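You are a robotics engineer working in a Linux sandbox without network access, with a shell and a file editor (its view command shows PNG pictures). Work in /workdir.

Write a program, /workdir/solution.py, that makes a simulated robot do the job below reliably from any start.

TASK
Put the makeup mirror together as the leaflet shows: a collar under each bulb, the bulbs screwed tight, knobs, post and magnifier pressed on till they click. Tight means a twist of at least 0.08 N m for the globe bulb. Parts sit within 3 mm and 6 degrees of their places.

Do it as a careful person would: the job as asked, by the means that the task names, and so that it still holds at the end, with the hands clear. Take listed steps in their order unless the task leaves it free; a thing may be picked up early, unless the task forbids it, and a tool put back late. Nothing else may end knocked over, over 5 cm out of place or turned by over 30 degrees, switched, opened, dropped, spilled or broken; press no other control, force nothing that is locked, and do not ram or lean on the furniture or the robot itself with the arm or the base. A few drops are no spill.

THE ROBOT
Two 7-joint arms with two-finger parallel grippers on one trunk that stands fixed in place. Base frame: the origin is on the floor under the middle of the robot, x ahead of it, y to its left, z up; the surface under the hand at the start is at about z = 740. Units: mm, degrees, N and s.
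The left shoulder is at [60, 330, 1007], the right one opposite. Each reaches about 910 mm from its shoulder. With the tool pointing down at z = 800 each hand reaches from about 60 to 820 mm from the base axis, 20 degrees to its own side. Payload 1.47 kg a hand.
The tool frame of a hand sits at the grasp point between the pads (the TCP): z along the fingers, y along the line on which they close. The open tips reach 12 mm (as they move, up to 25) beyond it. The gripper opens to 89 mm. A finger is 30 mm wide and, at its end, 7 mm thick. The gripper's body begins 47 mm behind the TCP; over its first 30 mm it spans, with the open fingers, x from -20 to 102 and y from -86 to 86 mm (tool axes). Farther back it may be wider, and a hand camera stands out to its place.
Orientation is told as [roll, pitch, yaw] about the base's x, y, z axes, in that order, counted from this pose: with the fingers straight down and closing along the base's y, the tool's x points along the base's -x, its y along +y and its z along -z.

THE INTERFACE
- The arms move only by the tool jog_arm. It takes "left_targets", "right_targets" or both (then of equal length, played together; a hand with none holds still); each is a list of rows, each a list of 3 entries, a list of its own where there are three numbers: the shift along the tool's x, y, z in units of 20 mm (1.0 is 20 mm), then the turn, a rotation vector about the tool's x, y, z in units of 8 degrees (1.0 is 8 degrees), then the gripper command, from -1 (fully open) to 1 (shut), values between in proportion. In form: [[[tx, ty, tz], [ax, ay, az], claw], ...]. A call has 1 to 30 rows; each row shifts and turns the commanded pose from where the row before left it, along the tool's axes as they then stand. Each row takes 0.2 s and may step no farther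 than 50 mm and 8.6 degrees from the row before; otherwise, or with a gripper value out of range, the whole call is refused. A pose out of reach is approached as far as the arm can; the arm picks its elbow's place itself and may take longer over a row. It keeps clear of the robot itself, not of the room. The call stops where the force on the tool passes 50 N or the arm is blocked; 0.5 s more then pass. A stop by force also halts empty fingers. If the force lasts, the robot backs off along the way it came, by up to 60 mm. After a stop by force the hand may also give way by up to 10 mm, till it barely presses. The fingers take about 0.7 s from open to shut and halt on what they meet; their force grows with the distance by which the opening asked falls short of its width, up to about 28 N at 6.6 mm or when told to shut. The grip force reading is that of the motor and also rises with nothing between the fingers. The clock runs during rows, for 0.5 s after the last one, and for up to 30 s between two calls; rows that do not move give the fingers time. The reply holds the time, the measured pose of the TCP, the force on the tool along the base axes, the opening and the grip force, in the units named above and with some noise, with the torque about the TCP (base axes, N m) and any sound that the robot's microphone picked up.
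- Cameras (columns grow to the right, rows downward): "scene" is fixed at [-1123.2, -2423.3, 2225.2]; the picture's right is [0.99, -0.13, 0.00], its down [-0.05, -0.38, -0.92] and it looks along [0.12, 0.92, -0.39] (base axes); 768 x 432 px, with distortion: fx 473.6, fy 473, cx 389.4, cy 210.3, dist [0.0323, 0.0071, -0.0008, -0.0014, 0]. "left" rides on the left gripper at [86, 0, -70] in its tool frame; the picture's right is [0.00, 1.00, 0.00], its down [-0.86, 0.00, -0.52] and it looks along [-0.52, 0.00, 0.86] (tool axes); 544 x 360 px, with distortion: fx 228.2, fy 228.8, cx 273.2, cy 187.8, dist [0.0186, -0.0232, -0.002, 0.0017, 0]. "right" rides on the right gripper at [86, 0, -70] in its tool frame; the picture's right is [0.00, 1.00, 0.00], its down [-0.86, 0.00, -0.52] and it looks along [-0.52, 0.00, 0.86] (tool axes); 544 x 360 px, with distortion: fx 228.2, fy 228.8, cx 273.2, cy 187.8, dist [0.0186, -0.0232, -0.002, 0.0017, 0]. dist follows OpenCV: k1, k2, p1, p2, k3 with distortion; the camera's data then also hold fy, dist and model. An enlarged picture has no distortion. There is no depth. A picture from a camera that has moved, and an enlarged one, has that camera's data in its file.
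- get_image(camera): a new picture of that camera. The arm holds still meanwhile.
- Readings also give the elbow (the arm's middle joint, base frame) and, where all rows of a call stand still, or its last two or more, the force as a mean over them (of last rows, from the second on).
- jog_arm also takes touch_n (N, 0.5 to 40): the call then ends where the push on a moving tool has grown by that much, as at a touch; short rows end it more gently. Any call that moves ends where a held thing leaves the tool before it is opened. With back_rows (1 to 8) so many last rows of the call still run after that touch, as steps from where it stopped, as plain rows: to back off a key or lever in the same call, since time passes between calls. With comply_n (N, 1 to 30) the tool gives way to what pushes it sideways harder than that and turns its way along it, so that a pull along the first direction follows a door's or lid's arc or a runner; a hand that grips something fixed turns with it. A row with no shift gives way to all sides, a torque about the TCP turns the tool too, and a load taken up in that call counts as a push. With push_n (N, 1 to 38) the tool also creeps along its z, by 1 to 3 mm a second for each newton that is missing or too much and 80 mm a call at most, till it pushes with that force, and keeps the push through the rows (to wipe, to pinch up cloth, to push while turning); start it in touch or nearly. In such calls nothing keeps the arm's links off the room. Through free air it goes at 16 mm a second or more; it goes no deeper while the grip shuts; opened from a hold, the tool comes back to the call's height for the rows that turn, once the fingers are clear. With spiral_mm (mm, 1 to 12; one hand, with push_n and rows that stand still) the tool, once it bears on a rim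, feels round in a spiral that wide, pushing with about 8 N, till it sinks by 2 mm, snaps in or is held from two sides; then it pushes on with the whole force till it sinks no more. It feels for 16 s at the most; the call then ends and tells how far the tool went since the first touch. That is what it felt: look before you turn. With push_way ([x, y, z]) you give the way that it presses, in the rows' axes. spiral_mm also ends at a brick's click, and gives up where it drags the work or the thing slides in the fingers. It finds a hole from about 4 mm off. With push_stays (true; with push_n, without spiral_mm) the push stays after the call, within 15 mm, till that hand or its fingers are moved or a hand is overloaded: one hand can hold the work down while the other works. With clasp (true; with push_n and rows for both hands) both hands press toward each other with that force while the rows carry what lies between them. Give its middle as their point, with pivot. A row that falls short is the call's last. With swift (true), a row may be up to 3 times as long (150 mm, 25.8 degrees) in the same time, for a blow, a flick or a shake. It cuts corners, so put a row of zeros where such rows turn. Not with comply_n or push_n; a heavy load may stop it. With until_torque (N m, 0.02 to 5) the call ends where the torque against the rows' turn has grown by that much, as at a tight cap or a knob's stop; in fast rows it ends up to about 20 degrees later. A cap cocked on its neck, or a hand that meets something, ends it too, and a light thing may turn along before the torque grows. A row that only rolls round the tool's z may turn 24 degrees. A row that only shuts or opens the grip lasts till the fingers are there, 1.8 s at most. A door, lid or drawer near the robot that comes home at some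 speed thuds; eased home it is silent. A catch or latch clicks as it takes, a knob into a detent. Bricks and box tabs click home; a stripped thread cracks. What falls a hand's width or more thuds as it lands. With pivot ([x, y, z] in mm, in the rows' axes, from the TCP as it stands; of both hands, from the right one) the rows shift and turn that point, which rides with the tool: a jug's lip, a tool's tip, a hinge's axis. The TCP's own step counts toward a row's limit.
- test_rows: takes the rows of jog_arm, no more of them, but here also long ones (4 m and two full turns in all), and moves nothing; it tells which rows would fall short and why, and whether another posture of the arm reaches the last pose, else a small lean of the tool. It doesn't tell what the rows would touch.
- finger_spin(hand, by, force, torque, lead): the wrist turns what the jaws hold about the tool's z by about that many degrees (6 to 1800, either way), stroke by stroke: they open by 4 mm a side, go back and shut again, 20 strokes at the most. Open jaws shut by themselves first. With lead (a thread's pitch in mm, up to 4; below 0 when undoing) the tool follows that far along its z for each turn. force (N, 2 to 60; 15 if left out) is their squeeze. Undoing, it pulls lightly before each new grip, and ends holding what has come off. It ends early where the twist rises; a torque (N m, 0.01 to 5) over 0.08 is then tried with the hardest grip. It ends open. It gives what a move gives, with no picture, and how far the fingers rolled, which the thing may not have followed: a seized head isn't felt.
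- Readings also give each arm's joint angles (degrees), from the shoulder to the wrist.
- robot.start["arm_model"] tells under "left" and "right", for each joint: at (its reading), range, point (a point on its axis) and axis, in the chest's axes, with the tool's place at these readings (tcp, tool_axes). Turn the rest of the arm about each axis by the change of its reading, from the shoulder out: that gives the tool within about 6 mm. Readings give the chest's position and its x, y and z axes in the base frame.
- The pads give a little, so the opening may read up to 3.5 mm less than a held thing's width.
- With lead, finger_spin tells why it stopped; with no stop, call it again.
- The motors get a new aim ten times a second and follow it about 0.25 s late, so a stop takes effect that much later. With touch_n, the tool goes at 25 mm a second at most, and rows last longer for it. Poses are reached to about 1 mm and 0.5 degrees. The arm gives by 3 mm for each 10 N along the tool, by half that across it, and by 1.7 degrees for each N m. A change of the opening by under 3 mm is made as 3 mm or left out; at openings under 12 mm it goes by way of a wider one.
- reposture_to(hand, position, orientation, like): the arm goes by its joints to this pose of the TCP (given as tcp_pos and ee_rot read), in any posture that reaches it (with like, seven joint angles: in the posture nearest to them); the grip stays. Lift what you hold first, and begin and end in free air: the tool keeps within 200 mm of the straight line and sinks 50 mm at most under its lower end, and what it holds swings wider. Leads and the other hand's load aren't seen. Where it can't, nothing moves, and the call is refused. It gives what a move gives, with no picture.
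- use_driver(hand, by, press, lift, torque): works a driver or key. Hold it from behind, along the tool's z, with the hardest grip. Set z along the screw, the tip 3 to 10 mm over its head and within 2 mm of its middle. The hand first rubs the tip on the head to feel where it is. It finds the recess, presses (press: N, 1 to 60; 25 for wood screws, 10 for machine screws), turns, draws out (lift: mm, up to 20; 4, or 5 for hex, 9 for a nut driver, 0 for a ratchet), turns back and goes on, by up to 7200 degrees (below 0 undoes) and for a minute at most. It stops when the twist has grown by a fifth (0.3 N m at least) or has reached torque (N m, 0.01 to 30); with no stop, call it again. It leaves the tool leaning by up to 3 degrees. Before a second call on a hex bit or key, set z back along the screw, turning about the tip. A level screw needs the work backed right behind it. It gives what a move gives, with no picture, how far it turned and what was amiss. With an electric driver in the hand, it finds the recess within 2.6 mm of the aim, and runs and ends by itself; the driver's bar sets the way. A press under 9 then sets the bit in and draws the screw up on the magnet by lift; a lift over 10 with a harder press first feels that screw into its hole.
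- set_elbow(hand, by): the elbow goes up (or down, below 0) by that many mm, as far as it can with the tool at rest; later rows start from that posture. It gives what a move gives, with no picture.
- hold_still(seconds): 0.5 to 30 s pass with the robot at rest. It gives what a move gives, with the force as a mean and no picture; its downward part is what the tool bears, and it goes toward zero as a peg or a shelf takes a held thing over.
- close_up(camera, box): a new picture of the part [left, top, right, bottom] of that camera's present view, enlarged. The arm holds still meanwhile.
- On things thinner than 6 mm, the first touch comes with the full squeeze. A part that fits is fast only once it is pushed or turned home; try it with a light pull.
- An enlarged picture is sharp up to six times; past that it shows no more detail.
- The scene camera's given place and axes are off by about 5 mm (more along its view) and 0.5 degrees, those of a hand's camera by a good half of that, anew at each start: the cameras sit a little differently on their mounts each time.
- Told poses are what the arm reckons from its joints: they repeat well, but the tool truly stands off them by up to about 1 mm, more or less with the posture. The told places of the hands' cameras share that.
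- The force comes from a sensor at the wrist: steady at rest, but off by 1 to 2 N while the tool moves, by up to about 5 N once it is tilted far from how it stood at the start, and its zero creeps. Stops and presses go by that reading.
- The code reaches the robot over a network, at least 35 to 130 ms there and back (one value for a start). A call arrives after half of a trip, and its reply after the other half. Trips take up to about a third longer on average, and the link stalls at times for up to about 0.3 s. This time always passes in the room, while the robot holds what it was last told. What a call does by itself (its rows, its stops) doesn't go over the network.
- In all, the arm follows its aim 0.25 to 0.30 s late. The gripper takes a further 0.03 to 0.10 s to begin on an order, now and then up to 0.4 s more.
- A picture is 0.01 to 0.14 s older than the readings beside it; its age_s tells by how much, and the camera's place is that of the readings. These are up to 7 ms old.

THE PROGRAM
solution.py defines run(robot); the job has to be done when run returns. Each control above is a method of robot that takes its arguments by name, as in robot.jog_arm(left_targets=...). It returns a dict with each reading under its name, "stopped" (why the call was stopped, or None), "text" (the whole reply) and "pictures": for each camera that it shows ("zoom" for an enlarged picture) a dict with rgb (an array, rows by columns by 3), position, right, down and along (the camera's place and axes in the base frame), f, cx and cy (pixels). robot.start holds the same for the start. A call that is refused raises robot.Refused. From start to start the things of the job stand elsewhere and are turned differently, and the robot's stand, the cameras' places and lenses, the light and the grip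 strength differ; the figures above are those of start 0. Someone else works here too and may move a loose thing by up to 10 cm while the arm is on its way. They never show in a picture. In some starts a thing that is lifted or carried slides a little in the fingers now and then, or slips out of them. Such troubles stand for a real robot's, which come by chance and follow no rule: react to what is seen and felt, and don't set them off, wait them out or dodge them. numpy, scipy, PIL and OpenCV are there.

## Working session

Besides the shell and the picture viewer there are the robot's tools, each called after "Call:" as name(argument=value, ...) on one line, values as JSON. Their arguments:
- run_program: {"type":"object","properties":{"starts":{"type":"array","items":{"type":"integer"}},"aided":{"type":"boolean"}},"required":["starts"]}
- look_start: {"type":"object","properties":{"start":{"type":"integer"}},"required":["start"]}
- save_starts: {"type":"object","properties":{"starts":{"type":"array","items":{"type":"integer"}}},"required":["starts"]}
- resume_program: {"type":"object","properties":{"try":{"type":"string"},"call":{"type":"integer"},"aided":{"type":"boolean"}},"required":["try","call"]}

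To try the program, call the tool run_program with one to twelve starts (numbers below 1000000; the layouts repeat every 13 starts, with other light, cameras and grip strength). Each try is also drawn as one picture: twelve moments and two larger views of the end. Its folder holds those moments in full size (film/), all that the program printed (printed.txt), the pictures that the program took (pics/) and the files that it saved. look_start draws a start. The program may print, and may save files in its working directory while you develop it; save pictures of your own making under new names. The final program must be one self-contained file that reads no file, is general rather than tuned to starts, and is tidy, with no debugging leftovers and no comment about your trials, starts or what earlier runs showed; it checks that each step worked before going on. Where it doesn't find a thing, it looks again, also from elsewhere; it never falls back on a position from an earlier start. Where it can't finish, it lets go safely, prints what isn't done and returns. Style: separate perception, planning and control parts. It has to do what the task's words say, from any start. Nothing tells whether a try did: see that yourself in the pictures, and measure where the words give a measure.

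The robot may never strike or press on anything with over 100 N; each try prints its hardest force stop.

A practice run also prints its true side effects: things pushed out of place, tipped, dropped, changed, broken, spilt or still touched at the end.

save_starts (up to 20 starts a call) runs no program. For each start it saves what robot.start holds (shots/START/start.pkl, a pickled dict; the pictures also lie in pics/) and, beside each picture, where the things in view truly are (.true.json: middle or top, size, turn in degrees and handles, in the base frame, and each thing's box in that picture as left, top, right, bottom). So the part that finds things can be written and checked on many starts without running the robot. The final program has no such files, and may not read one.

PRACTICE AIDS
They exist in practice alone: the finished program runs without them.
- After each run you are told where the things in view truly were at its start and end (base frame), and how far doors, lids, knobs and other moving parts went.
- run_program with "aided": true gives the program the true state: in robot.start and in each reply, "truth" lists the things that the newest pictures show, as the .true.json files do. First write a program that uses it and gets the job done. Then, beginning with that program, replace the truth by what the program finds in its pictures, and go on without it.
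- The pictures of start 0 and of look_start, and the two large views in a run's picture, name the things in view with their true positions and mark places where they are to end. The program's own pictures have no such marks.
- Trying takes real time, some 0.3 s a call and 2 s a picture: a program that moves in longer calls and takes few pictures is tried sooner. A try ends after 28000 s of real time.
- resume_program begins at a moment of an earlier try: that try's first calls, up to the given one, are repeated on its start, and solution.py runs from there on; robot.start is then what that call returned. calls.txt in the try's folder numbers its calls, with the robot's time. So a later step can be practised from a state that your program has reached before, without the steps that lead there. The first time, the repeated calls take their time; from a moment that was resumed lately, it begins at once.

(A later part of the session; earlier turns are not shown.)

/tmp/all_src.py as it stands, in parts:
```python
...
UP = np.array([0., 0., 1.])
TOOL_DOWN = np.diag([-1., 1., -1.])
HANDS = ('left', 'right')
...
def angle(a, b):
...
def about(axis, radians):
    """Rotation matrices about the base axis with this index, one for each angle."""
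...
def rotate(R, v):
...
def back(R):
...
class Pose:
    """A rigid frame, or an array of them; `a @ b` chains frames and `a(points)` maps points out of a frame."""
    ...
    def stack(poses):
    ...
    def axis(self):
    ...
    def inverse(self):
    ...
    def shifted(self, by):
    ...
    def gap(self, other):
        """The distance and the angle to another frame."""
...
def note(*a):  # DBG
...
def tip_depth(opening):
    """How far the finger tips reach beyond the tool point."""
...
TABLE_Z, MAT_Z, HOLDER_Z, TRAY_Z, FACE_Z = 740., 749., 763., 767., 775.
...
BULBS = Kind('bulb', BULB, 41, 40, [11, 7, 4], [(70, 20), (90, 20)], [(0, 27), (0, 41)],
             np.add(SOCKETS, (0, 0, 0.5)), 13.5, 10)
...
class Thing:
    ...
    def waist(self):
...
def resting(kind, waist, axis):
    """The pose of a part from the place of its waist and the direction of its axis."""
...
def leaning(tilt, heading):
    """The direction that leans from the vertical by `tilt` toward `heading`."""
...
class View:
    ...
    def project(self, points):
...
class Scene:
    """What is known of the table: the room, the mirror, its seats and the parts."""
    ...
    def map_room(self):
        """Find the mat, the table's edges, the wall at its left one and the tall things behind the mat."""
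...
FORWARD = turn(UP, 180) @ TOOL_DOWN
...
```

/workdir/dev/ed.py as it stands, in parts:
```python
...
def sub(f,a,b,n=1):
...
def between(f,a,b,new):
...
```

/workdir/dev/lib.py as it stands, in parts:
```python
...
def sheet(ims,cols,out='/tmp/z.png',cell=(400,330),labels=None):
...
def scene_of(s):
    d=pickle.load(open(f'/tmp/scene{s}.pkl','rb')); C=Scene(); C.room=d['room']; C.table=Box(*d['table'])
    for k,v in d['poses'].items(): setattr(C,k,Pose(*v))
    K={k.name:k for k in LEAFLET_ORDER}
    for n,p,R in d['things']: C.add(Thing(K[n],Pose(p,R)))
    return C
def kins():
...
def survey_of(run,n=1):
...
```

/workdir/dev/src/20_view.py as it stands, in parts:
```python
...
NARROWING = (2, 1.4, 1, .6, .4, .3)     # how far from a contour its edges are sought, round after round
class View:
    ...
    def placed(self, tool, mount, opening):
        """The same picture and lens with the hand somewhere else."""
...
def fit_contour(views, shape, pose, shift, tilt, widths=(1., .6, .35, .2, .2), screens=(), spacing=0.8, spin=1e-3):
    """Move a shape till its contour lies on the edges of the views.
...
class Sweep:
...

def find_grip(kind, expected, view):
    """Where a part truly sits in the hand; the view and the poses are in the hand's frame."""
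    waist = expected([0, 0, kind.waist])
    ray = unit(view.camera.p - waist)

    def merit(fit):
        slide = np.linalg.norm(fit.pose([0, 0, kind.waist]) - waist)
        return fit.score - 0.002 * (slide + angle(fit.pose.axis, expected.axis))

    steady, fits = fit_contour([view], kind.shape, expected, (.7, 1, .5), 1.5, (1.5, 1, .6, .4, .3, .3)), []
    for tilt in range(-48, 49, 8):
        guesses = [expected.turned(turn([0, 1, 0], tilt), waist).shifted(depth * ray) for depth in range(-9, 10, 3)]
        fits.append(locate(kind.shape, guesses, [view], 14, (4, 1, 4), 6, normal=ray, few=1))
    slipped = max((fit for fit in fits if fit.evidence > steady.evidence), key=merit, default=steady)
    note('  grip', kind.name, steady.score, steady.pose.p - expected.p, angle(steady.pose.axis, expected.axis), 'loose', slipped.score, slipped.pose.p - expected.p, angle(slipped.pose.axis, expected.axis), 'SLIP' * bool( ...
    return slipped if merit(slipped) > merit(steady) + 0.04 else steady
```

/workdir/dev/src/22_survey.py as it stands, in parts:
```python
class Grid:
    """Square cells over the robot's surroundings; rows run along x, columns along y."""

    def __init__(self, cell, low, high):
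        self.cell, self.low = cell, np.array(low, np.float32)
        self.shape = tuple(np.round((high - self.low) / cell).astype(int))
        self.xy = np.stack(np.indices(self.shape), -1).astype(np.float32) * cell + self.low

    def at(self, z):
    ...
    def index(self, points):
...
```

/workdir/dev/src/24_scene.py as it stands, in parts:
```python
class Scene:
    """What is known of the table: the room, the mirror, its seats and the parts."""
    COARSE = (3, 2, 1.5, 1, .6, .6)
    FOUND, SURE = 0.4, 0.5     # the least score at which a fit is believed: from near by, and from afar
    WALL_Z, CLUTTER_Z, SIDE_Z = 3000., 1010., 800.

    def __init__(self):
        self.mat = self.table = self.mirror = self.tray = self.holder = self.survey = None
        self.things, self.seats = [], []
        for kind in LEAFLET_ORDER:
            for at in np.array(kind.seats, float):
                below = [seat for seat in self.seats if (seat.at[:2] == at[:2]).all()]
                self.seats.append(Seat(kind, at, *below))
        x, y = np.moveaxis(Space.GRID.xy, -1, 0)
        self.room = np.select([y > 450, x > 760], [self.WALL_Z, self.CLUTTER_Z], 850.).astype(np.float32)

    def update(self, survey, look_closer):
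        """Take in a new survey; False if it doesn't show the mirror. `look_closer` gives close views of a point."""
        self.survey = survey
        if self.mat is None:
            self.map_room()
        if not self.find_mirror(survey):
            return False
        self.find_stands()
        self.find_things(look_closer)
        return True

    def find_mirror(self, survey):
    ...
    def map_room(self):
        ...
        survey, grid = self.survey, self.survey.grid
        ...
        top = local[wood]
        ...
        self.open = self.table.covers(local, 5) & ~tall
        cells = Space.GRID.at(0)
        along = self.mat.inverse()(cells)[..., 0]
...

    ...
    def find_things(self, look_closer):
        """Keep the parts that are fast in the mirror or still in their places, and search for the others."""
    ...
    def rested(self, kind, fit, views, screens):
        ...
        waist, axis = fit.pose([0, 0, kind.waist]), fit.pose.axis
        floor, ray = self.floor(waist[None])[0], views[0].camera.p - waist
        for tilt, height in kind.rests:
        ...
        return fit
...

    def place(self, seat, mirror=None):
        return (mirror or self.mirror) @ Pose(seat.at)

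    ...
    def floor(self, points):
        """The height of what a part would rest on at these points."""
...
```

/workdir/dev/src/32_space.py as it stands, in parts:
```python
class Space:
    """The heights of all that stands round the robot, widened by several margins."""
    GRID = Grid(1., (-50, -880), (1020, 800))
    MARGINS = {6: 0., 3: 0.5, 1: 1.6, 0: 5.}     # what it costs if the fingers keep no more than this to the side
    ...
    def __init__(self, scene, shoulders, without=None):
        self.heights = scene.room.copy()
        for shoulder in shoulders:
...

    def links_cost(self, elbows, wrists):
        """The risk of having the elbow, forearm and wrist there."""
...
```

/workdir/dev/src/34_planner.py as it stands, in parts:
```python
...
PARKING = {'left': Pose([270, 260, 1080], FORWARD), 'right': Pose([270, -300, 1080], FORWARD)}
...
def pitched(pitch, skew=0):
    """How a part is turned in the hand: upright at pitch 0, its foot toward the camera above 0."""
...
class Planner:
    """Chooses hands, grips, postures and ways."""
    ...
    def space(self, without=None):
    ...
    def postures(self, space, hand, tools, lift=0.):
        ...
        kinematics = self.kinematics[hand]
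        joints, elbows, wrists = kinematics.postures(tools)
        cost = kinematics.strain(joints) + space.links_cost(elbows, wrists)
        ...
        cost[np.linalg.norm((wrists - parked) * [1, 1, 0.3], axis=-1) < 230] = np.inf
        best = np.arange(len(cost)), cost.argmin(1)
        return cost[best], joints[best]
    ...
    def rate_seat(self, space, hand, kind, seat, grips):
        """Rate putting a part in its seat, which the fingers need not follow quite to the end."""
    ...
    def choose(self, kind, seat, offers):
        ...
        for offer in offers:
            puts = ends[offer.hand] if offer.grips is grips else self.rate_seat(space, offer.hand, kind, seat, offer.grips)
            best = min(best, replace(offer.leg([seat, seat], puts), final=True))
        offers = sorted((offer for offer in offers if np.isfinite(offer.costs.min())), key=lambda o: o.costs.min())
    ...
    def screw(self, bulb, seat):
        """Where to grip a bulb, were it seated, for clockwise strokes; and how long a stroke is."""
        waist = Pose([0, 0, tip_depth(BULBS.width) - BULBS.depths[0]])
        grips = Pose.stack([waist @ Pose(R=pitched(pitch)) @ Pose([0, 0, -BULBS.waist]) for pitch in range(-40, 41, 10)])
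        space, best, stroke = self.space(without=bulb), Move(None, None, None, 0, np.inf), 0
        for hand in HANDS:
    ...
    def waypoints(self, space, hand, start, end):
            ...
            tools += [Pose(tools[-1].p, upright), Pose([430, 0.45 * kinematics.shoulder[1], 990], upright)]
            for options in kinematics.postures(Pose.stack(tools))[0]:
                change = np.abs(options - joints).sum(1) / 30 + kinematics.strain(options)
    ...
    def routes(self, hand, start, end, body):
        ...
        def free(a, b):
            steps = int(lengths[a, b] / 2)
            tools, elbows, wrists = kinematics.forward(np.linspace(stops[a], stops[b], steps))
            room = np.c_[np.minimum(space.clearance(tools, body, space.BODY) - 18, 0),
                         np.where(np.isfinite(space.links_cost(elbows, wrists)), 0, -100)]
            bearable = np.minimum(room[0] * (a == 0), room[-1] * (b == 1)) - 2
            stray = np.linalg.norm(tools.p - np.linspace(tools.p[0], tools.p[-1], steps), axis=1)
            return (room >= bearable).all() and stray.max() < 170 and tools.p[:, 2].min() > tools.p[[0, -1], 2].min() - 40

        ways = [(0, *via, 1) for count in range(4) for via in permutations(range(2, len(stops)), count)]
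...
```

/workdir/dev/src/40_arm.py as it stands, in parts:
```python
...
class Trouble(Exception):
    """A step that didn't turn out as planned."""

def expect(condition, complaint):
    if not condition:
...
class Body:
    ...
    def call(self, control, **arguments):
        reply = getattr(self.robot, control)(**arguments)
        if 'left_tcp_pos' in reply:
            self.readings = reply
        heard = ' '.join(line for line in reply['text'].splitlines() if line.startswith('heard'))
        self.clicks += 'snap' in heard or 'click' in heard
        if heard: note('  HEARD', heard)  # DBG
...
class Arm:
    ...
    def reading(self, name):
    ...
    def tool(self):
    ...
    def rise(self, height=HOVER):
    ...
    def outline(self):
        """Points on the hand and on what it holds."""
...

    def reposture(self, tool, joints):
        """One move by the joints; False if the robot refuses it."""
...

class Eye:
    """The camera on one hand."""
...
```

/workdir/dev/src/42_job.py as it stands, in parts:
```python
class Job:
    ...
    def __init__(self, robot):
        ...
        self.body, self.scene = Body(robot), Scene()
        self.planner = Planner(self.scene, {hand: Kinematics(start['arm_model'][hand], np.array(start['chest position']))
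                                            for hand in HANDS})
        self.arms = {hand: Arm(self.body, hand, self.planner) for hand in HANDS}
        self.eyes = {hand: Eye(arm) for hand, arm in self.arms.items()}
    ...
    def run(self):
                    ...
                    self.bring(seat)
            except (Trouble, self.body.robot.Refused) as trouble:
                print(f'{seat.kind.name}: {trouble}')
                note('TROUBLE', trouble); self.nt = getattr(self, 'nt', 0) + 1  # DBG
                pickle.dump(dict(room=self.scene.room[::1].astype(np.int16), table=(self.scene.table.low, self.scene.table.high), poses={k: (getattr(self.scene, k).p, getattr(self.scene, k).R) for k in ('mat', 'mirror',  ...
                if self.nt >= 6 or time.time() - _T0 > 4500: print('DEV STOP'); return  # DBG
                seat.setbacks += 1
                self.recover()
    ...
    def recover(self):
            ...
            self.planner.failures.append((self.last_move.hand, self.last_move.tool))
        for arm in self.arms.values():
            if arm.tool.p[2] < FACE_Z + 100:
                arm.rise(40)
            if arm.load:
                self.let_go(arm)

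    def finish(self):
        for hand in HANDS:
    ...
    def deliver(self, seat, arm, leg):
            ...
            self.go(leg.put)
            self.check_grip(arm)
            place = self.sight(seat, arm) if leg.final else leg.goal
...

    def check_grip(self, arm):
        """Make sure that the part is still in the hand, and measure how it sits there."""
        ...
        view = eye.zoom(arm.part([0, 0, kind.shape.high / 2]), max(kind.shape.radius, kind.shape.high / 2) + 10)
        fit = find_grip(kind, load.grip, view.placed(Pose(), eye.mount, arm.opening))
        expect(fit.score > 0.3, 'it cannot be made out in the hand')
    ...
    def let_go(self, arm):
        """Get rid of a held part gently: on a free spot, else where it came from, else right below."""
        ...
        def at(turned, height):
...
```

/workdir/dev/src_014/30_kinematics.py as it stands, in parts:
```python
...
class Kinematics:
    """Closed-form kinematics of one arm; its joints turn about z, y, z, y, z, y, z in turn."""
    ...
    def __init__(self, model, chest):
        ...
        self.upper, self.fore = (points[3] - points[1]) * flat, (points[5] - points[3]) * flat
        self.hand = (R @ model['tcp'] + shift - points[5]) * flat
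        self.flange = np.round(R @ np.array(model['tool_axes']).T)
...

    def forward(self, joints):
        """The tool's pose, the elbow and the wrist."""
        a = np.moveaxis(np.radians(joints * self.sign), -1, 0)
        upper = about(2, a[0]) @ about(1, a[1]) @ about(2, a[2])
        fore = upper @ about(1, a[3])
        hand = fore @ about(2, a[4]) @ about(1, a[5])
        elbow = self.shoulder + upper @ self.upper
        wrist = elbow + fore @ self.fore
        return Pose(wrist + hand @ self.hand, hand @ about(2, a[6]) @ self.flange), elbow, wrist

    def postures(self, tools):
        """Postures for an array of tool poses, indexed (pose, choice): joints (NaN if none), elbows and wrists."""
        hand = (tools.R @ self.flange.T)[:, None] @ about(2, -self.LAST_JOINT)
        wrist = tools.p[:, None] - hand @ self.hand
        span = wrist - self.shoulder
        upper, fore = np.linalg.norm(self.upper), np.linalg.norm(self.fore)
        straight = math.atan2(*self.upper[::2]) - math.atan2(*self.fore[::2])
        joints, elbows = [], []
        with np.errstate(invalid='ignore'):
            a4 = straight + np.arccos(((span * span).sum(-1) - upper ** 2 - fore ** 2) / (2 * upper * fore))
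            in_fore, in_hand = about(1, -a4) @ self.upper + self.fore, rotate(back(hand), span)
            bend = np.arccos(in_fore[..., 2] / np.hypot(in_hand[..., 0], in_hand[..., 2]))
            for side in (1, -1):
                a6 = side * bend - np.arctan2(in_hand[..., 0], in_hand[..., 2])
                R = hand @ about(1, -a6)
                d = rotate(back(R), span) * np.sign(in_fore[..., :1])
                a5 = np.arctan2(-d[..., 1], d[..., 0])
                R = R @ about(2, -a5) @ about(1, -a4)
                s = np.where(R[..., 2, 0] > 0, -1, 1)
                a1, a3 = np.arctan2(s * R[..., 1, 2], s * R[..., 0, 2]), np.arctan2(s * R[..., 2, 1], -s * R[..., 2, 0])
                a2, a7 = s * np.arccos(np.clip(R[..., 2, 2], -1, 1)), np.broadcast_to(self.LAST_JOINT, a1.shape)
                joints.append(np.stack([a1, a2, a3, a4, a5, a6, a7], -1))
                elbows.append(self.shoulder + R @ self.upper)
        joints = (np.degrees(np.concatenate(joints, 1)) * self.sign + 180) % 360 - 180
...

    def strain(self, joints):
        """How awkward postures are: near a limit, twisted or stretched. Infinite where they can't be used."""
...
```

```bash
cd /workdir; cp -r dev/src dev/src_015; cat > /tmp/e2.py <<'E'
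exec(open('/workdir/dev/ed.py').read())
f='30_kinematics.py'
sub(f,'''        self.hand = (R @''','''        self.spine = [(0, 65, 0), (0, -20, 0)] + [self.fore * [1, 0, share] for share in (0, 0.5, 1)]
        self.hand = (R @''')
between(f,'    def forward(','    def strain(','''    def forward(self, joints):
        """The tool's pose, and points along the elbow's housing and the forearm, the last one at the wrist."""
        a = np.moveaxis(np.radians(joints * self.sign), -1, 0)
        upper = about(2, a[0]) @ about(1, a[1]) @ about(2, a[2])
        fore = upper @ about(1, a[3])
        hand = fore @ about(2, a[4]) @ about(1, a[5])
        links = Pose(self.shoulder + upper @ self.upper, fore)(self.spine)
        return Pose(links[..., -1, :] + hand @ self.hand, hand @ about(2, a[6]) @ self.flange), links

    def postures(self, tools):
        """The joint angles for an array of tool poses, indexed (pose, choice); NaN where there are none."""
        hand = (tools.R @ self.flange.T)[:, None] @ about(2, -self.LAST_JOINT)
        reach = tools.p[:, None] - hand @ self.hand - self.shoulder
        upper, fore = np.linalg.norm(self.upper), np.linalg.norm(self.fore)
        straight = math.atan2(*self.upper[::2]) - math.atan2(*self.fore[::2])
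        joints = []
        with np.errstate(invalid='ignore'):
            a4 = straight + np.arccos(((reach * reach).sum(-1) - upper ** 2 - fore ** 2) / (2 * upper * fore))
            in_fore, in_hand = about(1, -a4) @ self.upper + self.fore, rotate(back(hand), reach)
            bend = np.arccos(in_fore[..., 2] / np.hypot(in_hand[..., 0], in_hand[..., 2]))
            for side in (1, -1):
                a6 = side * bend - np.arctan2(in_hand[..., 0], in_hand[..., 2])
                R = hand @ about(1, -a6)
                d = rotate(back(R), reach) * np.sign(in_fore[..., :1])
                a5 = np.arctan2(-d[..., 1], d[..., 0])
                R = R @ about(2, -a5) @ about(1, -a4)
                s = np.where(R[..., 2, 0] > 0, -1, 1)
                a1, a3 = np.arctan2(s * R[..., 1, 2], s * R[..., 0, 2]), np.arctan2(s * R[..., 2, 1], -s * R[..., 2, 0])
                a2, a7 = s * np.arccos(np.clip(R[..., 2, 2], -1, 1)), np.broadcast_to(self.LAST_JOINT, a1.shape)
                joints.append(np.stack([a1, a2, a3, a4, a5, a6, a7], -1))
        return (np.degrees(np.concatenate(joints, 1)) * self.sign + 180) % 360 - 180

''')
f='32_space.py'
between(f,'    def links_cost(',None,'''    def links_cost(self, links):
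        """The risk of having the elbow, forearm and wrist at these points."""
        clearance = (links[..., 2] - self.widened[self.LINK][self.GRID.index(links)]).min(-1) - self.LINK
        return np.where(clearance > 0, np.maximum(0, 1 - clearance / 40), np.inf)
''')
sub(f,"GRID = Grid(1., (-50, -880), (1020, 800))","GRID = Grid(1., *ROOM)")
sub(f,"self.heights = scene.room.copy()","self.heights = cv2.resize(scene.room, self.GRID.shape[::-1], interpolation=cv2.INTER_NEAREST)")
f='34_planner.py'
between(f,"        joints, elbows, wrists = kinematics.postures(tools)","        best = np.arange(len(cost))",'''        joints = kinematics.postures(tools)
        cost = kinematics.strain(joints)
        links = kinematics.forward(joints[np.isfinite(cost)])[1]
        apart = np.linalg.norm((links[:, -1] - PARKING[HANDS[hand == 'left']].p) * [1, 1, 0.3], axis=-1)
        cost[np.isfinite(cost)] += np.where(apart > 230, space.links_cost(links), np.inf)
        if lift:
            joints = kinematics.postures(tools.shifted(lift * UP))
            cost = np.maximum(cost, kinematics.strain(joints))
''')
sub(f,"kinematics.postures(Pose.stack(tools))[0]:","kinematics.postures(Pose.stack(tools)):")
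sub(f,"tools, elbows, wrists = kinematics.forward(","tools, links = kinematics.forward(")
sub(f,"space.links_cost(elbows, wrists)), 0, -100)]","space.links_cost(links)), 0, -100)]")
sub(f,'''            return (room >= bearable).all() and stray.max() < 170 and tools.p[:, 2].min() > tools.p[[0, -1], 2].min() - 40
''','''            dip = tools.p[[0, -1], 2].min() - tools.p[:, 2].min()
            return (room >= bearable).all() and stray.max() < 170 and dip < 40
''')
sub(f,'''            puts = ends[offer.hand] if offer.grips is grips else self.rate_seat(space, offer.hand, kind, seat, offer.grips)
''','''            usual = offer.grips is grips
            puts = ends[offer.hand] if usual else self.rate_seat(space, offer.hand, kind, seat, offer.grips)
''')
sub(f,'''        waist = Pose([0, 0, tip_depth(BULBS.width) - BULBS.depths[0]])
        grips = Pose.stack([waist @ Pose(R=pitched(pitch)) @ Pose([0, 0, -BULBS.waist]) for pitch in range(-40, 41, 10)])
''','''        waist = [0, 0, tip_depth(BULBS.width) - BULBS.depths[0]]
        grips = Pose.stack([Pose(waist, pitched(pitch)) @ Pose([0, 0, -BULBS.waist]) for pitch in range(-40, 41, 10)])
''')
f='22_survey.py'
sub(f,'class Grid:','''ROOM = (-50, -880), (1020, 800)     # the corners of what is mapped


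class Grid:''')
sub(f,'''        self.shape = tuple(np.round((high - self.low) / cell).astype(int))
        self.xy = np.stack(np.indices(self.shape), -1).astype(np.float32) * cell + self.low
''','''        self.shape = tuple(round(size / cell) for size in high - self.low)

    @cached_property
    def xy(self):
        return np.stack(np.indices(self.shape), -1).astype(np.float32) * self.cell + self.low
''')
f='24_scene.py'
sub(f,"    COARSE = (3, 2","    GRID = Grid(2.5, *ROOM)\n    COARSE = (3, 2")
sub(f,"Space.GRID.xy","self.GRID.xy")
sub(f,"Space.GRID.at(0)","self.GRID.at(0)")
sub(f,'''        self.find_things(look_closer)
        return True''','''        self.find_things(look_closer)
        self.survey = None
        return True''')
sub(f,"self.mat = self.table = self.mirror","self.mat = self.table = self.open = self.mirror")
between(f,"        floor, ray = self.floor(waist[None])","        return fit\n\n    def marks_in",'''        (floor, under_foot), ray = self.floor(np.array([waist, fit.pose.p])), views[0].camera.p - waist
        for tilt, height in kind.rests:
            propped = 0 < tilt < 90 and floor != under_foot
            if abs(angle(axis, UP) - tilt) < 10 and abs(floor + height - waist[2]) < 4 and not propped:
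                pose = resting(kind, waist + ray * (floor + height - waist[2]) / ray[2],
                               leaning(tilt, math.degrees(math.atan2(axis[1], axis[0]))))
                flat = fit_contour(views, kind.shape, pose, (2, 2, .15), 2 if tilt else .1, NARROWING[2:], screens, 1.2)
                if flat.score > fit.score - 0.08 or waist[2] < floor + height - 0.5:
                    return replace(flat, score=max(flat.score, fit.score))
''')
sub(f,'''    def place(self, seat, mirror=None):
        return (mirror or self.mirror) @ Pose(seat.at)''','''    def place(self, seat):
        return self.mirror @ Pose(seat.at)''')
f='20_view.py'
sub(f,'''def find_grip(kind, expected, view):
    """Where a part truly sits in the hand; the view and the poses are in the hand's frame."""''','''def find_grip(kind, expected, view, trust):
    """Where a part truly sits in the hand; the view and the poses are in the hand's frame.

    A fit far from the expected pose is believed only if it is better by `trust`.
    """''')
sub(f,"merit(steady) + 0.04))","merit(steady) + trust))"); sub(f,"merit(steady) + 0.04 else","merit(steady) + trust else")
f='40_arm.py'
between(f,"    def reposture(","class Eye:",'''    def reposture(self, tool, joints, halvings=4):
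        """Move by the joints, in shorter steps where the robot refuses a long one; False if that doesn't help."""
        angles = Rotation.from_matrix(tool.R @ TOOL_DOWN).as_euler('xyz', degrees=True)
        try:
            reply = self.body.call('reposture_to', hand=self.hand, position=tool.p.tolist(),
                                   orientation=angles.tolist(), like=joints.tolist())
        except self.body.robot.Refused:
            note('  REFUSED', halvings, tool.p, self.reading('joint angles'), joints)  # DBG
            middle = (self.reading('joint angles') + joints) / 2
            return (halvings > 0 and self.reposture(self.pose_at(middle), middle, halvings - 1) and
                    self.reposture(tool, joints, halvings - 1))
        expect(not reply['stopped'], 'the arm was stopped on its way')
        return True

    def pose_at(self, joints):
        return self.planner.kinematics[self.hand].forward(joints)[0]

    def travel(self, tool, joints):
        """Go to a pose and posture by a free way."""
        for attempt in range(8):
            routes = self.planner.routes(self.hand, self.reading('joint angles'), joints, self.outline())
            via = next(islice(routes, attempt, None), None)
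            expect(via is not None, 'there is no free way')
            if all(self.reposture(self.pose_at(stop), stop) for stop in via) and self.reposture(tool, joints):
                self.body.call('hold_still', seconds=0.5)
                note('  travel', self.hand, len(via), tool.p, 'err', self.tool.gap(tool)[0], np.abs(self.reading('joint angles') - joints).max(), joints.round())  # DBG
                return
        raise Trouble('the arm finds no way')


''')
f='42_job.py'
sub(f,"self.check_grip(arm)","self.check_grip(arm, trust=0 if attempt else 0.04)")
sub(f,"def check_grip(self, arm):","def check_grip(self, arm, trust):")
sub(f,"view.placed(Pose(), eye.mount, arm.opening))","view.placed(Pose(), eye.mount, arm.opening), trust)")
sub(f,'''        self.planner = Planner(self.scene, {hand: Kinematics(start['arm_model'][hand], np.array(start['chest position']))
                                            for hand in HANDS})
''','''        chest = np.array(start['chest position'])
        self.planner = Planner(self.scene, {hand: Kinematics(start['arm_model'][hand], chest) for hand in HANDS})
''')
sub('../lib.py',"C.room=d['room'];","C.room=cv2.resize(d['room'].astype(np.float32),C.GRID.shape[::-1],interpolation=cv2.INTER_NEAREST);")
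E
python3 /tmp/e2.py; python3 dev/build.py; ls /tmp/scene*.pkl | tr '\n' ' '; (python3 /tmp/t8.py 26 27 28 29 30 31 45 > /tmp/a.txt 2>&1 &  python3 /tmp/t8.py 33 34 35 36 37 38 > /tmp/b.txt 2>&1; wait); cat /tmp/a.txt /tmp/b.txt | cut -c1-330
```

```text
2103 lines
undefined set() unused {'os', 'SHAFT'}
unused methods []
long []
/tmp/scene26.pkl /tmp/scene27.pkl /tmp/scene28.pkl /tmp/scene29.pkl /tmp/scene30.pkl /tmp/scene31.pkl /tmp/scene33.pkl /tmp/scene34.pkl /tmp/scene35.pkl /tmp/scene36.pkl /tmp/scene37.pkl /tmp/scene38.pkl /tmp/scene39.pkl /tmp/scene40.pkl /tmp/scene41.pkl /tmp/scene43.pkl /tmp/scene44.pkl /tmp/scene45.pkl /tmp/scene46.pkl /tmp/scene47.pkl /tmp/scene48.pkl /tmp/scene49.pkl /tmp/scene50.pkl /tmp/scene51.pkl == 26 0
col r3.3[p-30 x-9 d1] | r1.8 | r0.6 | r0.3 | r0.3 | r1.4
kno r0.0P0 | r0.3P0
pos r0.0P0
mag r0.0P0
bul l1.3S60/30 | r2.2S120/10 | l4.1[p50 x0 d11]S165/10 | l4.2[p60 x0 d11]S165/0 | l7.4[p80 x-5 d4]>70>r2.2S165/0 | l11.1[p-120 x0 d4]>70>r2.2S165/0
80 s
== 27 1
col r0.3 | r1.2 | r0.2 | r0.3 | r0.8 | r1.3
kno r0.7P0 | r0.7P0
pos r0.1P0
mag 
bul l1.6S165/0 | r1.7S165/0 | l2.1S165/0 | l3.9[p40 x0 d11]S165/0 | l7.4[p-60 x5 d4]S165/0 | 
70 s
== 28 2
col r0.9 | l3.5[p-20 x-9 d2] | r0.6 | r1.8 | r1.6 | r3.3[p20 x9 d2]
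kno r0.4P0 | r0.4P0
pos r0.0P0
mag r0.0P0
bul l2.1S120/20 | l3.5[p50 x0 d11]S120/10 | ~2l3.9[p40 x0 d11]S165/0 | l4.1[p60 x-5 d11]S165/0~2 | l4.6[p50 x-5 d7]S165/0 | l6.1[p100 x0 d11]>70>l2.2S165/0
77 s
== 29 3
col r2.2 | r0.2 | r0.3 | r0.2 | r0.5 | r0.6
kno r0.3P0 | r1.1P0
pos r0.0P0
mag 
bul r1.6S165/10 | l5.5[p80 x0 d11]>70>r2.1S165/0 | l5.1[p60 x-5 d4]S165/0 | l5.6[p80 x0 d11]>70>r2.1S165/0 | l5.7[p80 x0 d11]>70>l2.1S165/0 | 
92 s
== 30 4
col l3.4[p-30 x-9 d1] | r1.0 | r2.0 | r0.2 | r0.7 | r0.6
kno r0.0P0 | r0.4P0
pos 
mag r0.0P0
bul l1.8S90/20 | l1.9S120/10 | l3.6[p50 x0 d11]S165/0 | l5.7[p80 x0 d7]>70>r2.1S165/0 | l7.0[p-60 x5 d4]S165/0 | l7.2[p90 x0 d7]>70>r2.1S165/0
72 s
== 31 5
col r1.4 | r0.5 | r0.2 | r0.3 | r0.6 | r0.8
kno r0.0P0 | r0.0P0
pos r0.0P0
mag 
bul r2.0S120/20 | l2.4S165/10 | l3.5[p40 x0 d11]S165/0 | l5.5[p80 x0 d11]>70>l2.1S165/0 | l6.5[p50 x-5 d4]S165/0 | l7.1[p80 x-5 d11]>70>r2.2S165/0
91 s
== 45 6
col r3.6[p-30 x-9 d2] | r1.6 | r2.0 | r0.2 | r0.6 | r1.4
kno r0.0P0 | r1.5P0
pos r0.7P0
mag r0.4P0
bul l3.6[p40 x0 d11]S90/30 | l4.2[p50 x0 d7]S120/20 | l5.4[p80 x0 d11]>70>l2.2S165/0 | l5.6[p80 x0 d7]>70>r2.1S165/0 | l5.7[p50 x-5 d4]S165/0 | l9.2[p70s-20 x-5 d7]>70>r2.1S165/0
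38 s
== 33 7
col r0.8 | r1.9 | r2.8 | r0.3 | r0.3 | r1.8
kno r0.7P0 | FAIL
pos r0.0P0
mag 
bul l1.8S165/10 | l2.7S165/0 | l6.0[p80 x0 d11]>70>r2.2S165/0 | l5.2[p60 x5 d4]S165/0 | l6.3[p100 x0 d7]>70>l2.2S165/0 | l7.4[p60 x-5 d7]S165/0
77 s
== 34 8
col r2.4 | r0.9 | r1.3 | r0.9 | r1.2 | r1.4
kno r0.7P0 | r0.7P0
pos r0.0P0
mag r0.5P0
bul l3.3[p40 x0 d11]S90/20 | l5.3[p40 x-5 d4]S165/0 | l7.2[p90 x0 d7]>70>l2.2S165/0 | l7.4[p110 x5 d11]>70>l2.4S165/0 | l8.8[p90s20 x5 d11]>70>l2.2S165/0 | 
79 s
== 35 9
col r2.5 | r0.4 | r0.2 | r0.3 | r0.2 | r0.3
kno r0.0P0 | r0.0P0
pos 
mag r0.0P0
bul l3.3[p40 x0 d11]S90/30 | r3.7[p40 x0 d11]S165/0 | l5.6[p80 x0 d7]>70>r2.1S165/0 | l7.2[p80 x0 d4]>70>r2.2S165/0 | l9.1[p100s-20 x0 d7]>70>l2.2S165/0 | l10.0[p110s20 x0 d7]>70>r2.1S165/0
74 s
== 36 10
col r2.6 | r1.0 | l3.2[p-20 x-9 d1] | r2.1 | r4.4[p-30 x-9 d-0] | 
kno r0.0P0 | r3.8[p30 x9 d2]P0
pos r0.1P0
mag l0.1P0
bul l2.8S90/30 | l3.6[p50 x0 d11]S120/10 | l4.4[p50 x-5 d11]S165/10 | l5.3[p80 x0 d11]>70>r2.2S165/0 | l5.4[p80 x0 d11]>70>l2.1S165/0 | l8.8[p70s-35 x-5 d11]>70>l2.1S165/0
89 s
== 37 11
col r1.9 | r0.2 | r1.0 | r0.3 | r0.4 | r1.0
kno r0.0P0 | r0.1P0
pos 
mag r0.1P0
bul l1.8S165/0 | l5.6[p60 x-5 d4]S165/0 | l5.9[p80 x0 d11]>70>l2.1S165/0 | l6.5[p90 x-5 d11]>70>r2.1S165/0 | l3.9[p40 x0 d7]S165/0 | 
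71 s
== 38 12
col r0.2 | r0.4 | r0.2 | r0.9 | r1.4 | r1.8
kno r0.0P0 | r0.9P0
pos r0.3P0
mag r0.0P0
bul l1.8S165/0 | l5.6[p80 x0 d11]>70>r2.2S165/0 | r6.1[p50 x-5 d4]S165/0 | l5.0[p60 x0 d4]S165/0 | l7.2[p80 x0 d4]>70>r2.1S165/0 | l10.9[p-120s20 x-5 d11]>70>r2.1S165/0
90 s
```

```bash
cd /workdir; cat runs/01[345]_start*/printed.txt | sort | uniq -c | sort -rn | cut -c1-150 | head -30; cat > /tmp/e3.py <<'E'
exec(open('/workdir/dev/ed.py').read())
f='42_job.py'
sub(f,"            except (Trouble, self.body.robot.Refused) as trouble:\n","            except Exception as trouble:\n                if not isinstance(trouble, Trouble): import traceback; note('CRASH', traceback.format_exc())  # DBG\n")
sub(f,"                if self.nt >= 6 or time.time() - _T0 > 4500: print('DEV STOP'); return  # DBG\n","                if self.nt >= 8: print('DEV STOP'); return  # DBG\n")
sub(f,'''        for arm in self.arms.values():
            if arm.tool.p[2] < FACE_Z + 100:
                arm.rise(40)
            if arm.load:
                self.let_go(arm)
''','''        for arm in self.arms.values():
            with suppress(Trouble):
                if arm.tool.p[2] < FACE_Z + 100:
                    arm.rise(40)
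                if arm.load:
                    self.let_go(arm)
''')
f='40_arm.py'
sub(f,'''def expect(''','''class Refusal(Trouble):
    """A call that the robot didn't accept."""


def expect(''')
sub(f,'''        reply = getattr(self.robot, control)(**arguments)
''','''        try:
            reply = getattr(self.robot, control)(**arguments)
        except self.robot.Refused as refusal:
            raise Refusal(refusal) from refusal
''')
sub(f,"except self.body.robot.Refused:","except Refusal:")
E
python3 /tmp/e3.py; python3 dev/build.py; (python3 /tmp/t8.py 39 40 41 43 44 46 > /tmp/a.txt 2>&1 &  python3 /tmp/t8.py 47 48 49 50 51 > /tmp/b.txt 2>&1; python3 /tmp/m1.py > /tmp/c.txt 2>&1; wait); cat /tmp/a.txt /tmp/b.txt | grep -E "==|FAIL|ROUTE|bul|pos" | cut -c1-250; cat /tmp/c.txt
```

```text
     26 collar: no way was found to get at it
     10 The mirror is put together.
      7 post: no way was found to get at it
      7 DEV STOP
      5 collar: the seat cannot be made out
      5 collar: the fingers did not take it properly
      4 bulb: the mirror is not where it was
      4 bulb: the arm finds no way
      3 collar: the collar does not stand in its seat
      3 bulb: there is no free way
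      2 collar: the mirror is not where it was
      2 collar: it is not where it was seen
      2 bulb: the place is out of sight
      2 bulb: the arm was stopped on its way
      1 post: none was found
      1 knob: the mirror is not where it was
      1 bulb: the seat cannot be made out
      1 bulb: the fingers do not get round it
      1 bulb: something is in the way
      1 Not done: 4 x collar, 4 x bulb
2112 lines
undefined set() unused {'SHAFT', 'os'}
unused methods []
long []
== 39 0
pos r0.7P0
bul l1.1S60/30 | l0.8S120/10 | r2.1S165/20 | l4.1[p60 x0 d11]S165/0 | r5.8[p40 x-5 d7]S165/0 | l10.0[p110 x-5 d4]>70>r2.1S165/0
== 40 1
pos r0.1P0
bul l0.0S165/0 | l1.8S165/0 | l2.2S165/0 | l2.7S165/0 | l2.8S165/0 | l7.8[p-60 x5 d4]S165/10
== 41 2
pos r0.7P0
bul l2.2S120/20 | l3.8[p50 x0 d11]S120/20 | l3.9[p40 x0 d11]S165/0 | l4.1[p60 x-5 d11]S165/0~2 | l5.6[p60 x-5 d11]S165/0 | l6.1[p100 x0 d11]>70>l2.2S165/0
== 43 4
pos r16.3[p-180s-90 x0 d6]>90>l9.1[p40 x-9 d0]>0>l0.1P0
bul l0.7S90/20 | l1.9S120/20 | l3.7[p50 x0 d11]S165/0 | l5.7[p80 x0 d7]>70>l2.1S165/0 | l7.4[p90 x0 d4]>70>l2.2S165/0 | l7.6[p-60 x5 d4]S165/0
== 44 5
pos r0.0P0
bul l0.2S120/20 | l2.2S165/10 | l4.0[p40 x0 d11]S165/0 | l5.4[p80 x0 d11]>70>l2.1S165/0 | l6.2[p60 x-5 d4]S165/0 | l8.3[p110 x0 d11]>70>r2.1S165/0
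== 46 7
pos r0.3P0
bul l0.2S165/10 | l5.5[p-60 x5 d11]S165/0 | l6.0[p80 x0 d11]>70>l2.2S165/0 | l5.1[p60 x0 d4]S165/0 | l6.1[p90 x0 d7]>70>l2.1S165/0 | l8.2[p80 x0 d7]>70>l2.1S165/0
== 47 8
pos r0.0P0
bul l0.6S90/19 | l3.5[p50 x0 d11]S120/1 | l5.1[p40 x-5 d4]S165/1 | l7.5[p110 x5 d11]>70>l2.4S165/1 | l7.6[p90 x0 d4]>70>l2.2S165/1 | l8.6[p90s20 x5 d11]>70>r2.2S165/1
== 48 9
pos r9.9[p30 x-12 d2]>0>r0.0P0
bul l3.5[p50 x0 d11]S90/30 | r3.7[p40 x0 d11]S165/0 | l5.6[p80 x0 d7]>70>r2.1S120/0 | l7.4[p80 x-5 d4]>70>r2.1S165/0 | l9.4[p100s-20 x0 d7]>70>l2.2S165/0 | l10.3[p110s20 x5 d7]>70>r2.2S165/0
== 49 10
pos r0.8P0
bul l1.0S90/30 | l3.6[p50 x0 d11]S120/10 | l3.9[p40 x0 d11]S165/20 | l4.1[p60 x-5 d11]S165/0 | l5.4[p80 x0 d11]>70>l2.1S165/0 | l9.5[p70s-35 x-5 d4]>70>l2.1S165/0
== 50 11
pos r15.2[p30 x-12 d1]>0>l0.1P0
bul l0.0S165/0 | l2.4S165/0 | l4.0[p60 x5 d11]S165/0 | l4.6[p40 x-5 d4]S165/0 | l6.2[p90 x-5 d11]>70>r2.2S165/0 | l3.5[p40 x0 d11]S165/0
== 51 12
pos r0.0P0
bul !ROUTEl1.2S165/1!ROUTE | !ROUTEl3.8[p40 x0 d11]S165/1!ROUTE | r5.8[p90 x0 d11]>70>r2.2S165/1 | !ROUTEl6.7[p80 x5 d4]>70>r2.1S165/1!ROUTE | l7.8[p90 x0 d4]>70>!ROUTE!ROUTEl2.3S165/1 | l8.6[p100 x0 d11]>70>!ROUTEl2.3S165/1!ROUTE
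imports              rss 79 max 78 traced 0 peak 0
src                  rss 95 max 95 traced 1 peak 11
survey               rss 272 max 271 traced 131 peak 184
scene                rss 272 max 271 traced 134 peak 140
room                 rss 285 max 285 traced 146 peak 188
mirror               rss 285 max 285 traced 146 peak 182
stands               rss 288 max 288 traced 146 peak 188
collar               rss 288 max 288 traced 146 peak 187
post                 rss 288 max 288 traced 146 peak 187
bulb                 rss 277 max 382 traced 146 peak 261
magnifier            rss 277 max 382 traced 146 peak 255
knob                 rss 293 max 382 traced 146 peak 255
space                rss 298 max 382 traced 197 peak 197
plan collar          rss 278 max 382 traced 148 peak 281
plan knob            rss 278 max 382 traced 148 peak 273
plan magnifier       rss 299 max 382 traced 148 peak 270
plan bulb            rss 376 max 411 traced 151 peak 322
```

```bash
cd /workdir; cat > /tmp/p1.py <<'E'
exec(open('/workdir/dev/lib.py').read())
for s in (26,27,28,29,30,31,33,34,35,36,37,38,39,40,41,43,44,45,46,47,48,49,50,51):
    C=scene_of(s); P=Planner(C,kins()); K=P.kinematics['left']; wall=lambda p: C.mat.inverse()(p)[...,0]-C.table.low[0]
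    o=f'{s} {s%13} wall@sh {wall(K.shoulder):.0f} dir {math.degrees(math.atan2(C.mat.R[1,0],C.mat.R[0,0]))+90:.0f}'
    for p in ([270,260,1080],[330,240,1080]):
        m=P.reach('left',Pose(p,FORWARD)); o+=f' | {m.cost:.1f} {m.joints.round()} {wall(K.forward(m.joints)[1]).min():.0f}'
    print(o)
E
python3 /tmp/p1.py
```

```text
26 0 wall@sh 267 dir -8 | 0.0 [ 15. -51.   2. 138.   2.  93.  16.] 183 | 0.0 [ 13. -38.   3. 131.   2.  86.  16.] 193
27 1 wall@sh 247 dir 2 | 0.0 [ 15. -51.   2. 138.   2.  93.  16.] 133 | 0.0 [ 13. -38.   3. 131.   2.  86.  16.] 152
28 2 wall@sh 221 dir 4 | 0.0 [ 15. -51.   2. 138.   2.  93.  16.] 101 | 0.0 [ 13. -38.   3. 131.   2.  86.  16.] 122
29 3 wall@sh 192 dir 0 | 0.0 [  2. -52.   9. 138.   7.  93.   8.] 131 | 0.0 [ 13. -38.   3. 131.   2.  86.  16.] 101
30 4 wall@sh 313 dir -6 | 0.0 [ 15. -51.   2. 138.   2.  93.  16.] 224 | 0.0 [ 13. -38.   3. 131.   2.  86.  16.] 235
31 5 wall@sh 248 dir -4 | 0.0 [ 15. -51.   2. 138.   2.  93.  16.] 150 | 0.0 [ 13. -38.   3. 131.   2.  86.  16.] 164
33 7 wall@sh 316 dir -3 | 0.0 [ 15. -51.   2. 138.   2.  93.  16.] 217 | 0.0 [ 13. -38.   3. 131.   2.  86.  16.] 231
34 8 wall@sh 212 dir -4 | 0.0 [ 15. -51.   2. 138.   2.  93.  16.] 114 | 0.0 [ 13. -38.   3. 131.   2.  86.  16.] 128
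35 9 wall@sh 213 dir -6 | 0.0 [ 15. -51.   2. 138.   2.  93.  16.] 123 | 0.0 [ 13. -38.   3. 131.   2.  86.  16.] 135
36 10 wall@sh 307 dir 6 | 0.0 [ 15. -51.   2. 138.   2.  93.  16.] 180 | 0.0 [ 13. -38.   3. 131.   2.  86.  16.] 203
37 11 wall@sh 262 dir -0 | 0.0 [ 15. -51.   2. 138.   2.  93.  16.] 155 | 0.0 [ 13. -38.   3. 131.   2.  86.  16.] 172
38 12 wall@sh 165 dir -10 | 0.0 [  2. -52.   9. 138.   7.  93.   8.] 137 | 0.1 [ -3. -39.  14. 131.   9.  87.   8.] 145
39 0 wall@sh 269 dir -8 | 0.0 [ 15. -51.   2. 138.   2.  93.  16.] 186 | 0.0 [ 13. -38.   3. 131.   2.  86.  16.] 196
40 1 wall@sh 248 dir 2 | 0.0 [ 15. -51.   2. 138.   2.  93.  16.] 134 | 0.0 [ 13. -38.   3. 131.   2.  86.  16.] 153
41 2 wall@sh 223 dir 4 | 0.0 [ 15. -51.   2. 138.   2.  93.  16.] 103 | 0.0 [ 13. -38.   3. 131.   2.  86.  16.] 124
43 4 wall@sh 310 dir -6 | 0.0 [ 15. -51.   2. 138.   2.  93.  16.] 219 | 0.0 [ 13. -38.   3. 131.   2.  86.  16.] 231
44 5 wall@sh 250 dir -4 | 0.0 [ 15. -51.   2. 138.   2.  93.  16.] 153 | 0.0 [ 13. -38.   3. 131.   2.  86.  16.] 167
45 6 wall@sh 248 dir -2 | 0.0 [ 15. -51.   2. 138.   2.  93.  16.] 146 | 0.0 [ 13. -38.   3. 131.   2.  86.  16.] 161
46 7 wall@sh 324 dir -4 | 0.0 [ 15. -51.   2. 138.   2.  93.  16.] 228 | 0.0 [ 13. -38.   3. 131.   2.  86.  16.] 241
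47 8 wall@sh 200 dir -3 | 0.0 [  2. -52.   9. 138.   7.  93.   8.] 150 | 0.0 [ 13. -38.   3. 131.   2.  86.  16.] 116
48 9 wall@sh 213 dir -6 | 0.0 [ 15. -51.   2. 138.   2.  93.  16.] 123 | 0.0 [ 13. -38.   3. 131.   2.  86.  16.] 135
49 10 wall@sh 313 dir 6 | 0.0 [ 15. -51.   2. 138.   2.  93.  16.] 187 | 0.0 [ 13. -38.   3. 131.   2.  86.  16.] 210
50 11 wall@sh 262 dir 0 | 0.0 [ 15. -51.   2. 138.   2.  93.  16.] 153 | 0.0 [ 13. -38.   3. 131.   2.  86.  16.] 171
51 12 wall@sh 111 dir -10 | 0.1 [-11. -54.  16. 137.  13.  95.   0.] 135 | 0.2 [-18. -43.  23. 131.  16.  89.   0.] 143
```

```bash
cd /workdir; cat > /tmp/p2.py <<'E'
exec(open('/workdir/dev/lib.py').read())
note=lambda *a:None
R={}; ims=[]; lab=[]
for s in (26,27,28,29,30,31,33,34,35,36,37,38):
    C=scene_of(s); R.setdefault(s%13,[]).append((s,round(C.table.low[0])))
for d in sorted(glob.glob('/workdir/runs/01[45]_start*/survey1.pkl')):
    run=d.split('/')[-2]; s=int(run[9:]); S=survey_of(run); C=Scene(); C.survey=S; C.map_room(); R.setdefault(s%13,[]).append((s,round(C.table.low[0])))
    if s in (51,64,47,60):
        for v in S.views[-2:]:
            im=v.rgb[:,:,::-1].copy()
            for y in range(-400,400,8):
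                u=v.project(C.mat([C.table.low[0],y,-9])); cv2.circle(im,tuple(np.clip(u,-99,999).astype(int)),1,(0,0,255),-1)
            ims.append(im[::-1,::-1].copy()); lab.append(s)
        ims.append(np.dstack([S.colours[v]['wood']*255]*3).astype(np.uint8)[::-1,::-1].copy()); lab.append(s)
for k in sorted(R): print(k,R[k])
sheet(ims,3,cell=(408,270),labels=lab)
E
python3 /tmp/p2.py
```

```text
0 [(26, -583), (39, -591), (52, -582)]
1 [(27, -585), (40, -592), (53, -583)]
2 [(28, -585), (41, -588)]
3 [(29, -582), (55, -583)]
4 [(30, -587), (43, -587), (56, -586)]
5 [(31, -583), (44, -585), (57, -584)]
6 [(45, -583), (58, -583)]
7 [(33, -584), (46, -585), (59, -585)]
8 [(34, -585), (47, -582), (60, -585)]
9 [(35, -584), (48, -583), (61, -583)]
10 [(36, -587), (49, -591), (62, -587)]
11 [(37, -591), (50, -594), (63, -592)]
12 [(38, -583), (51, -531), (64, -583)]
```

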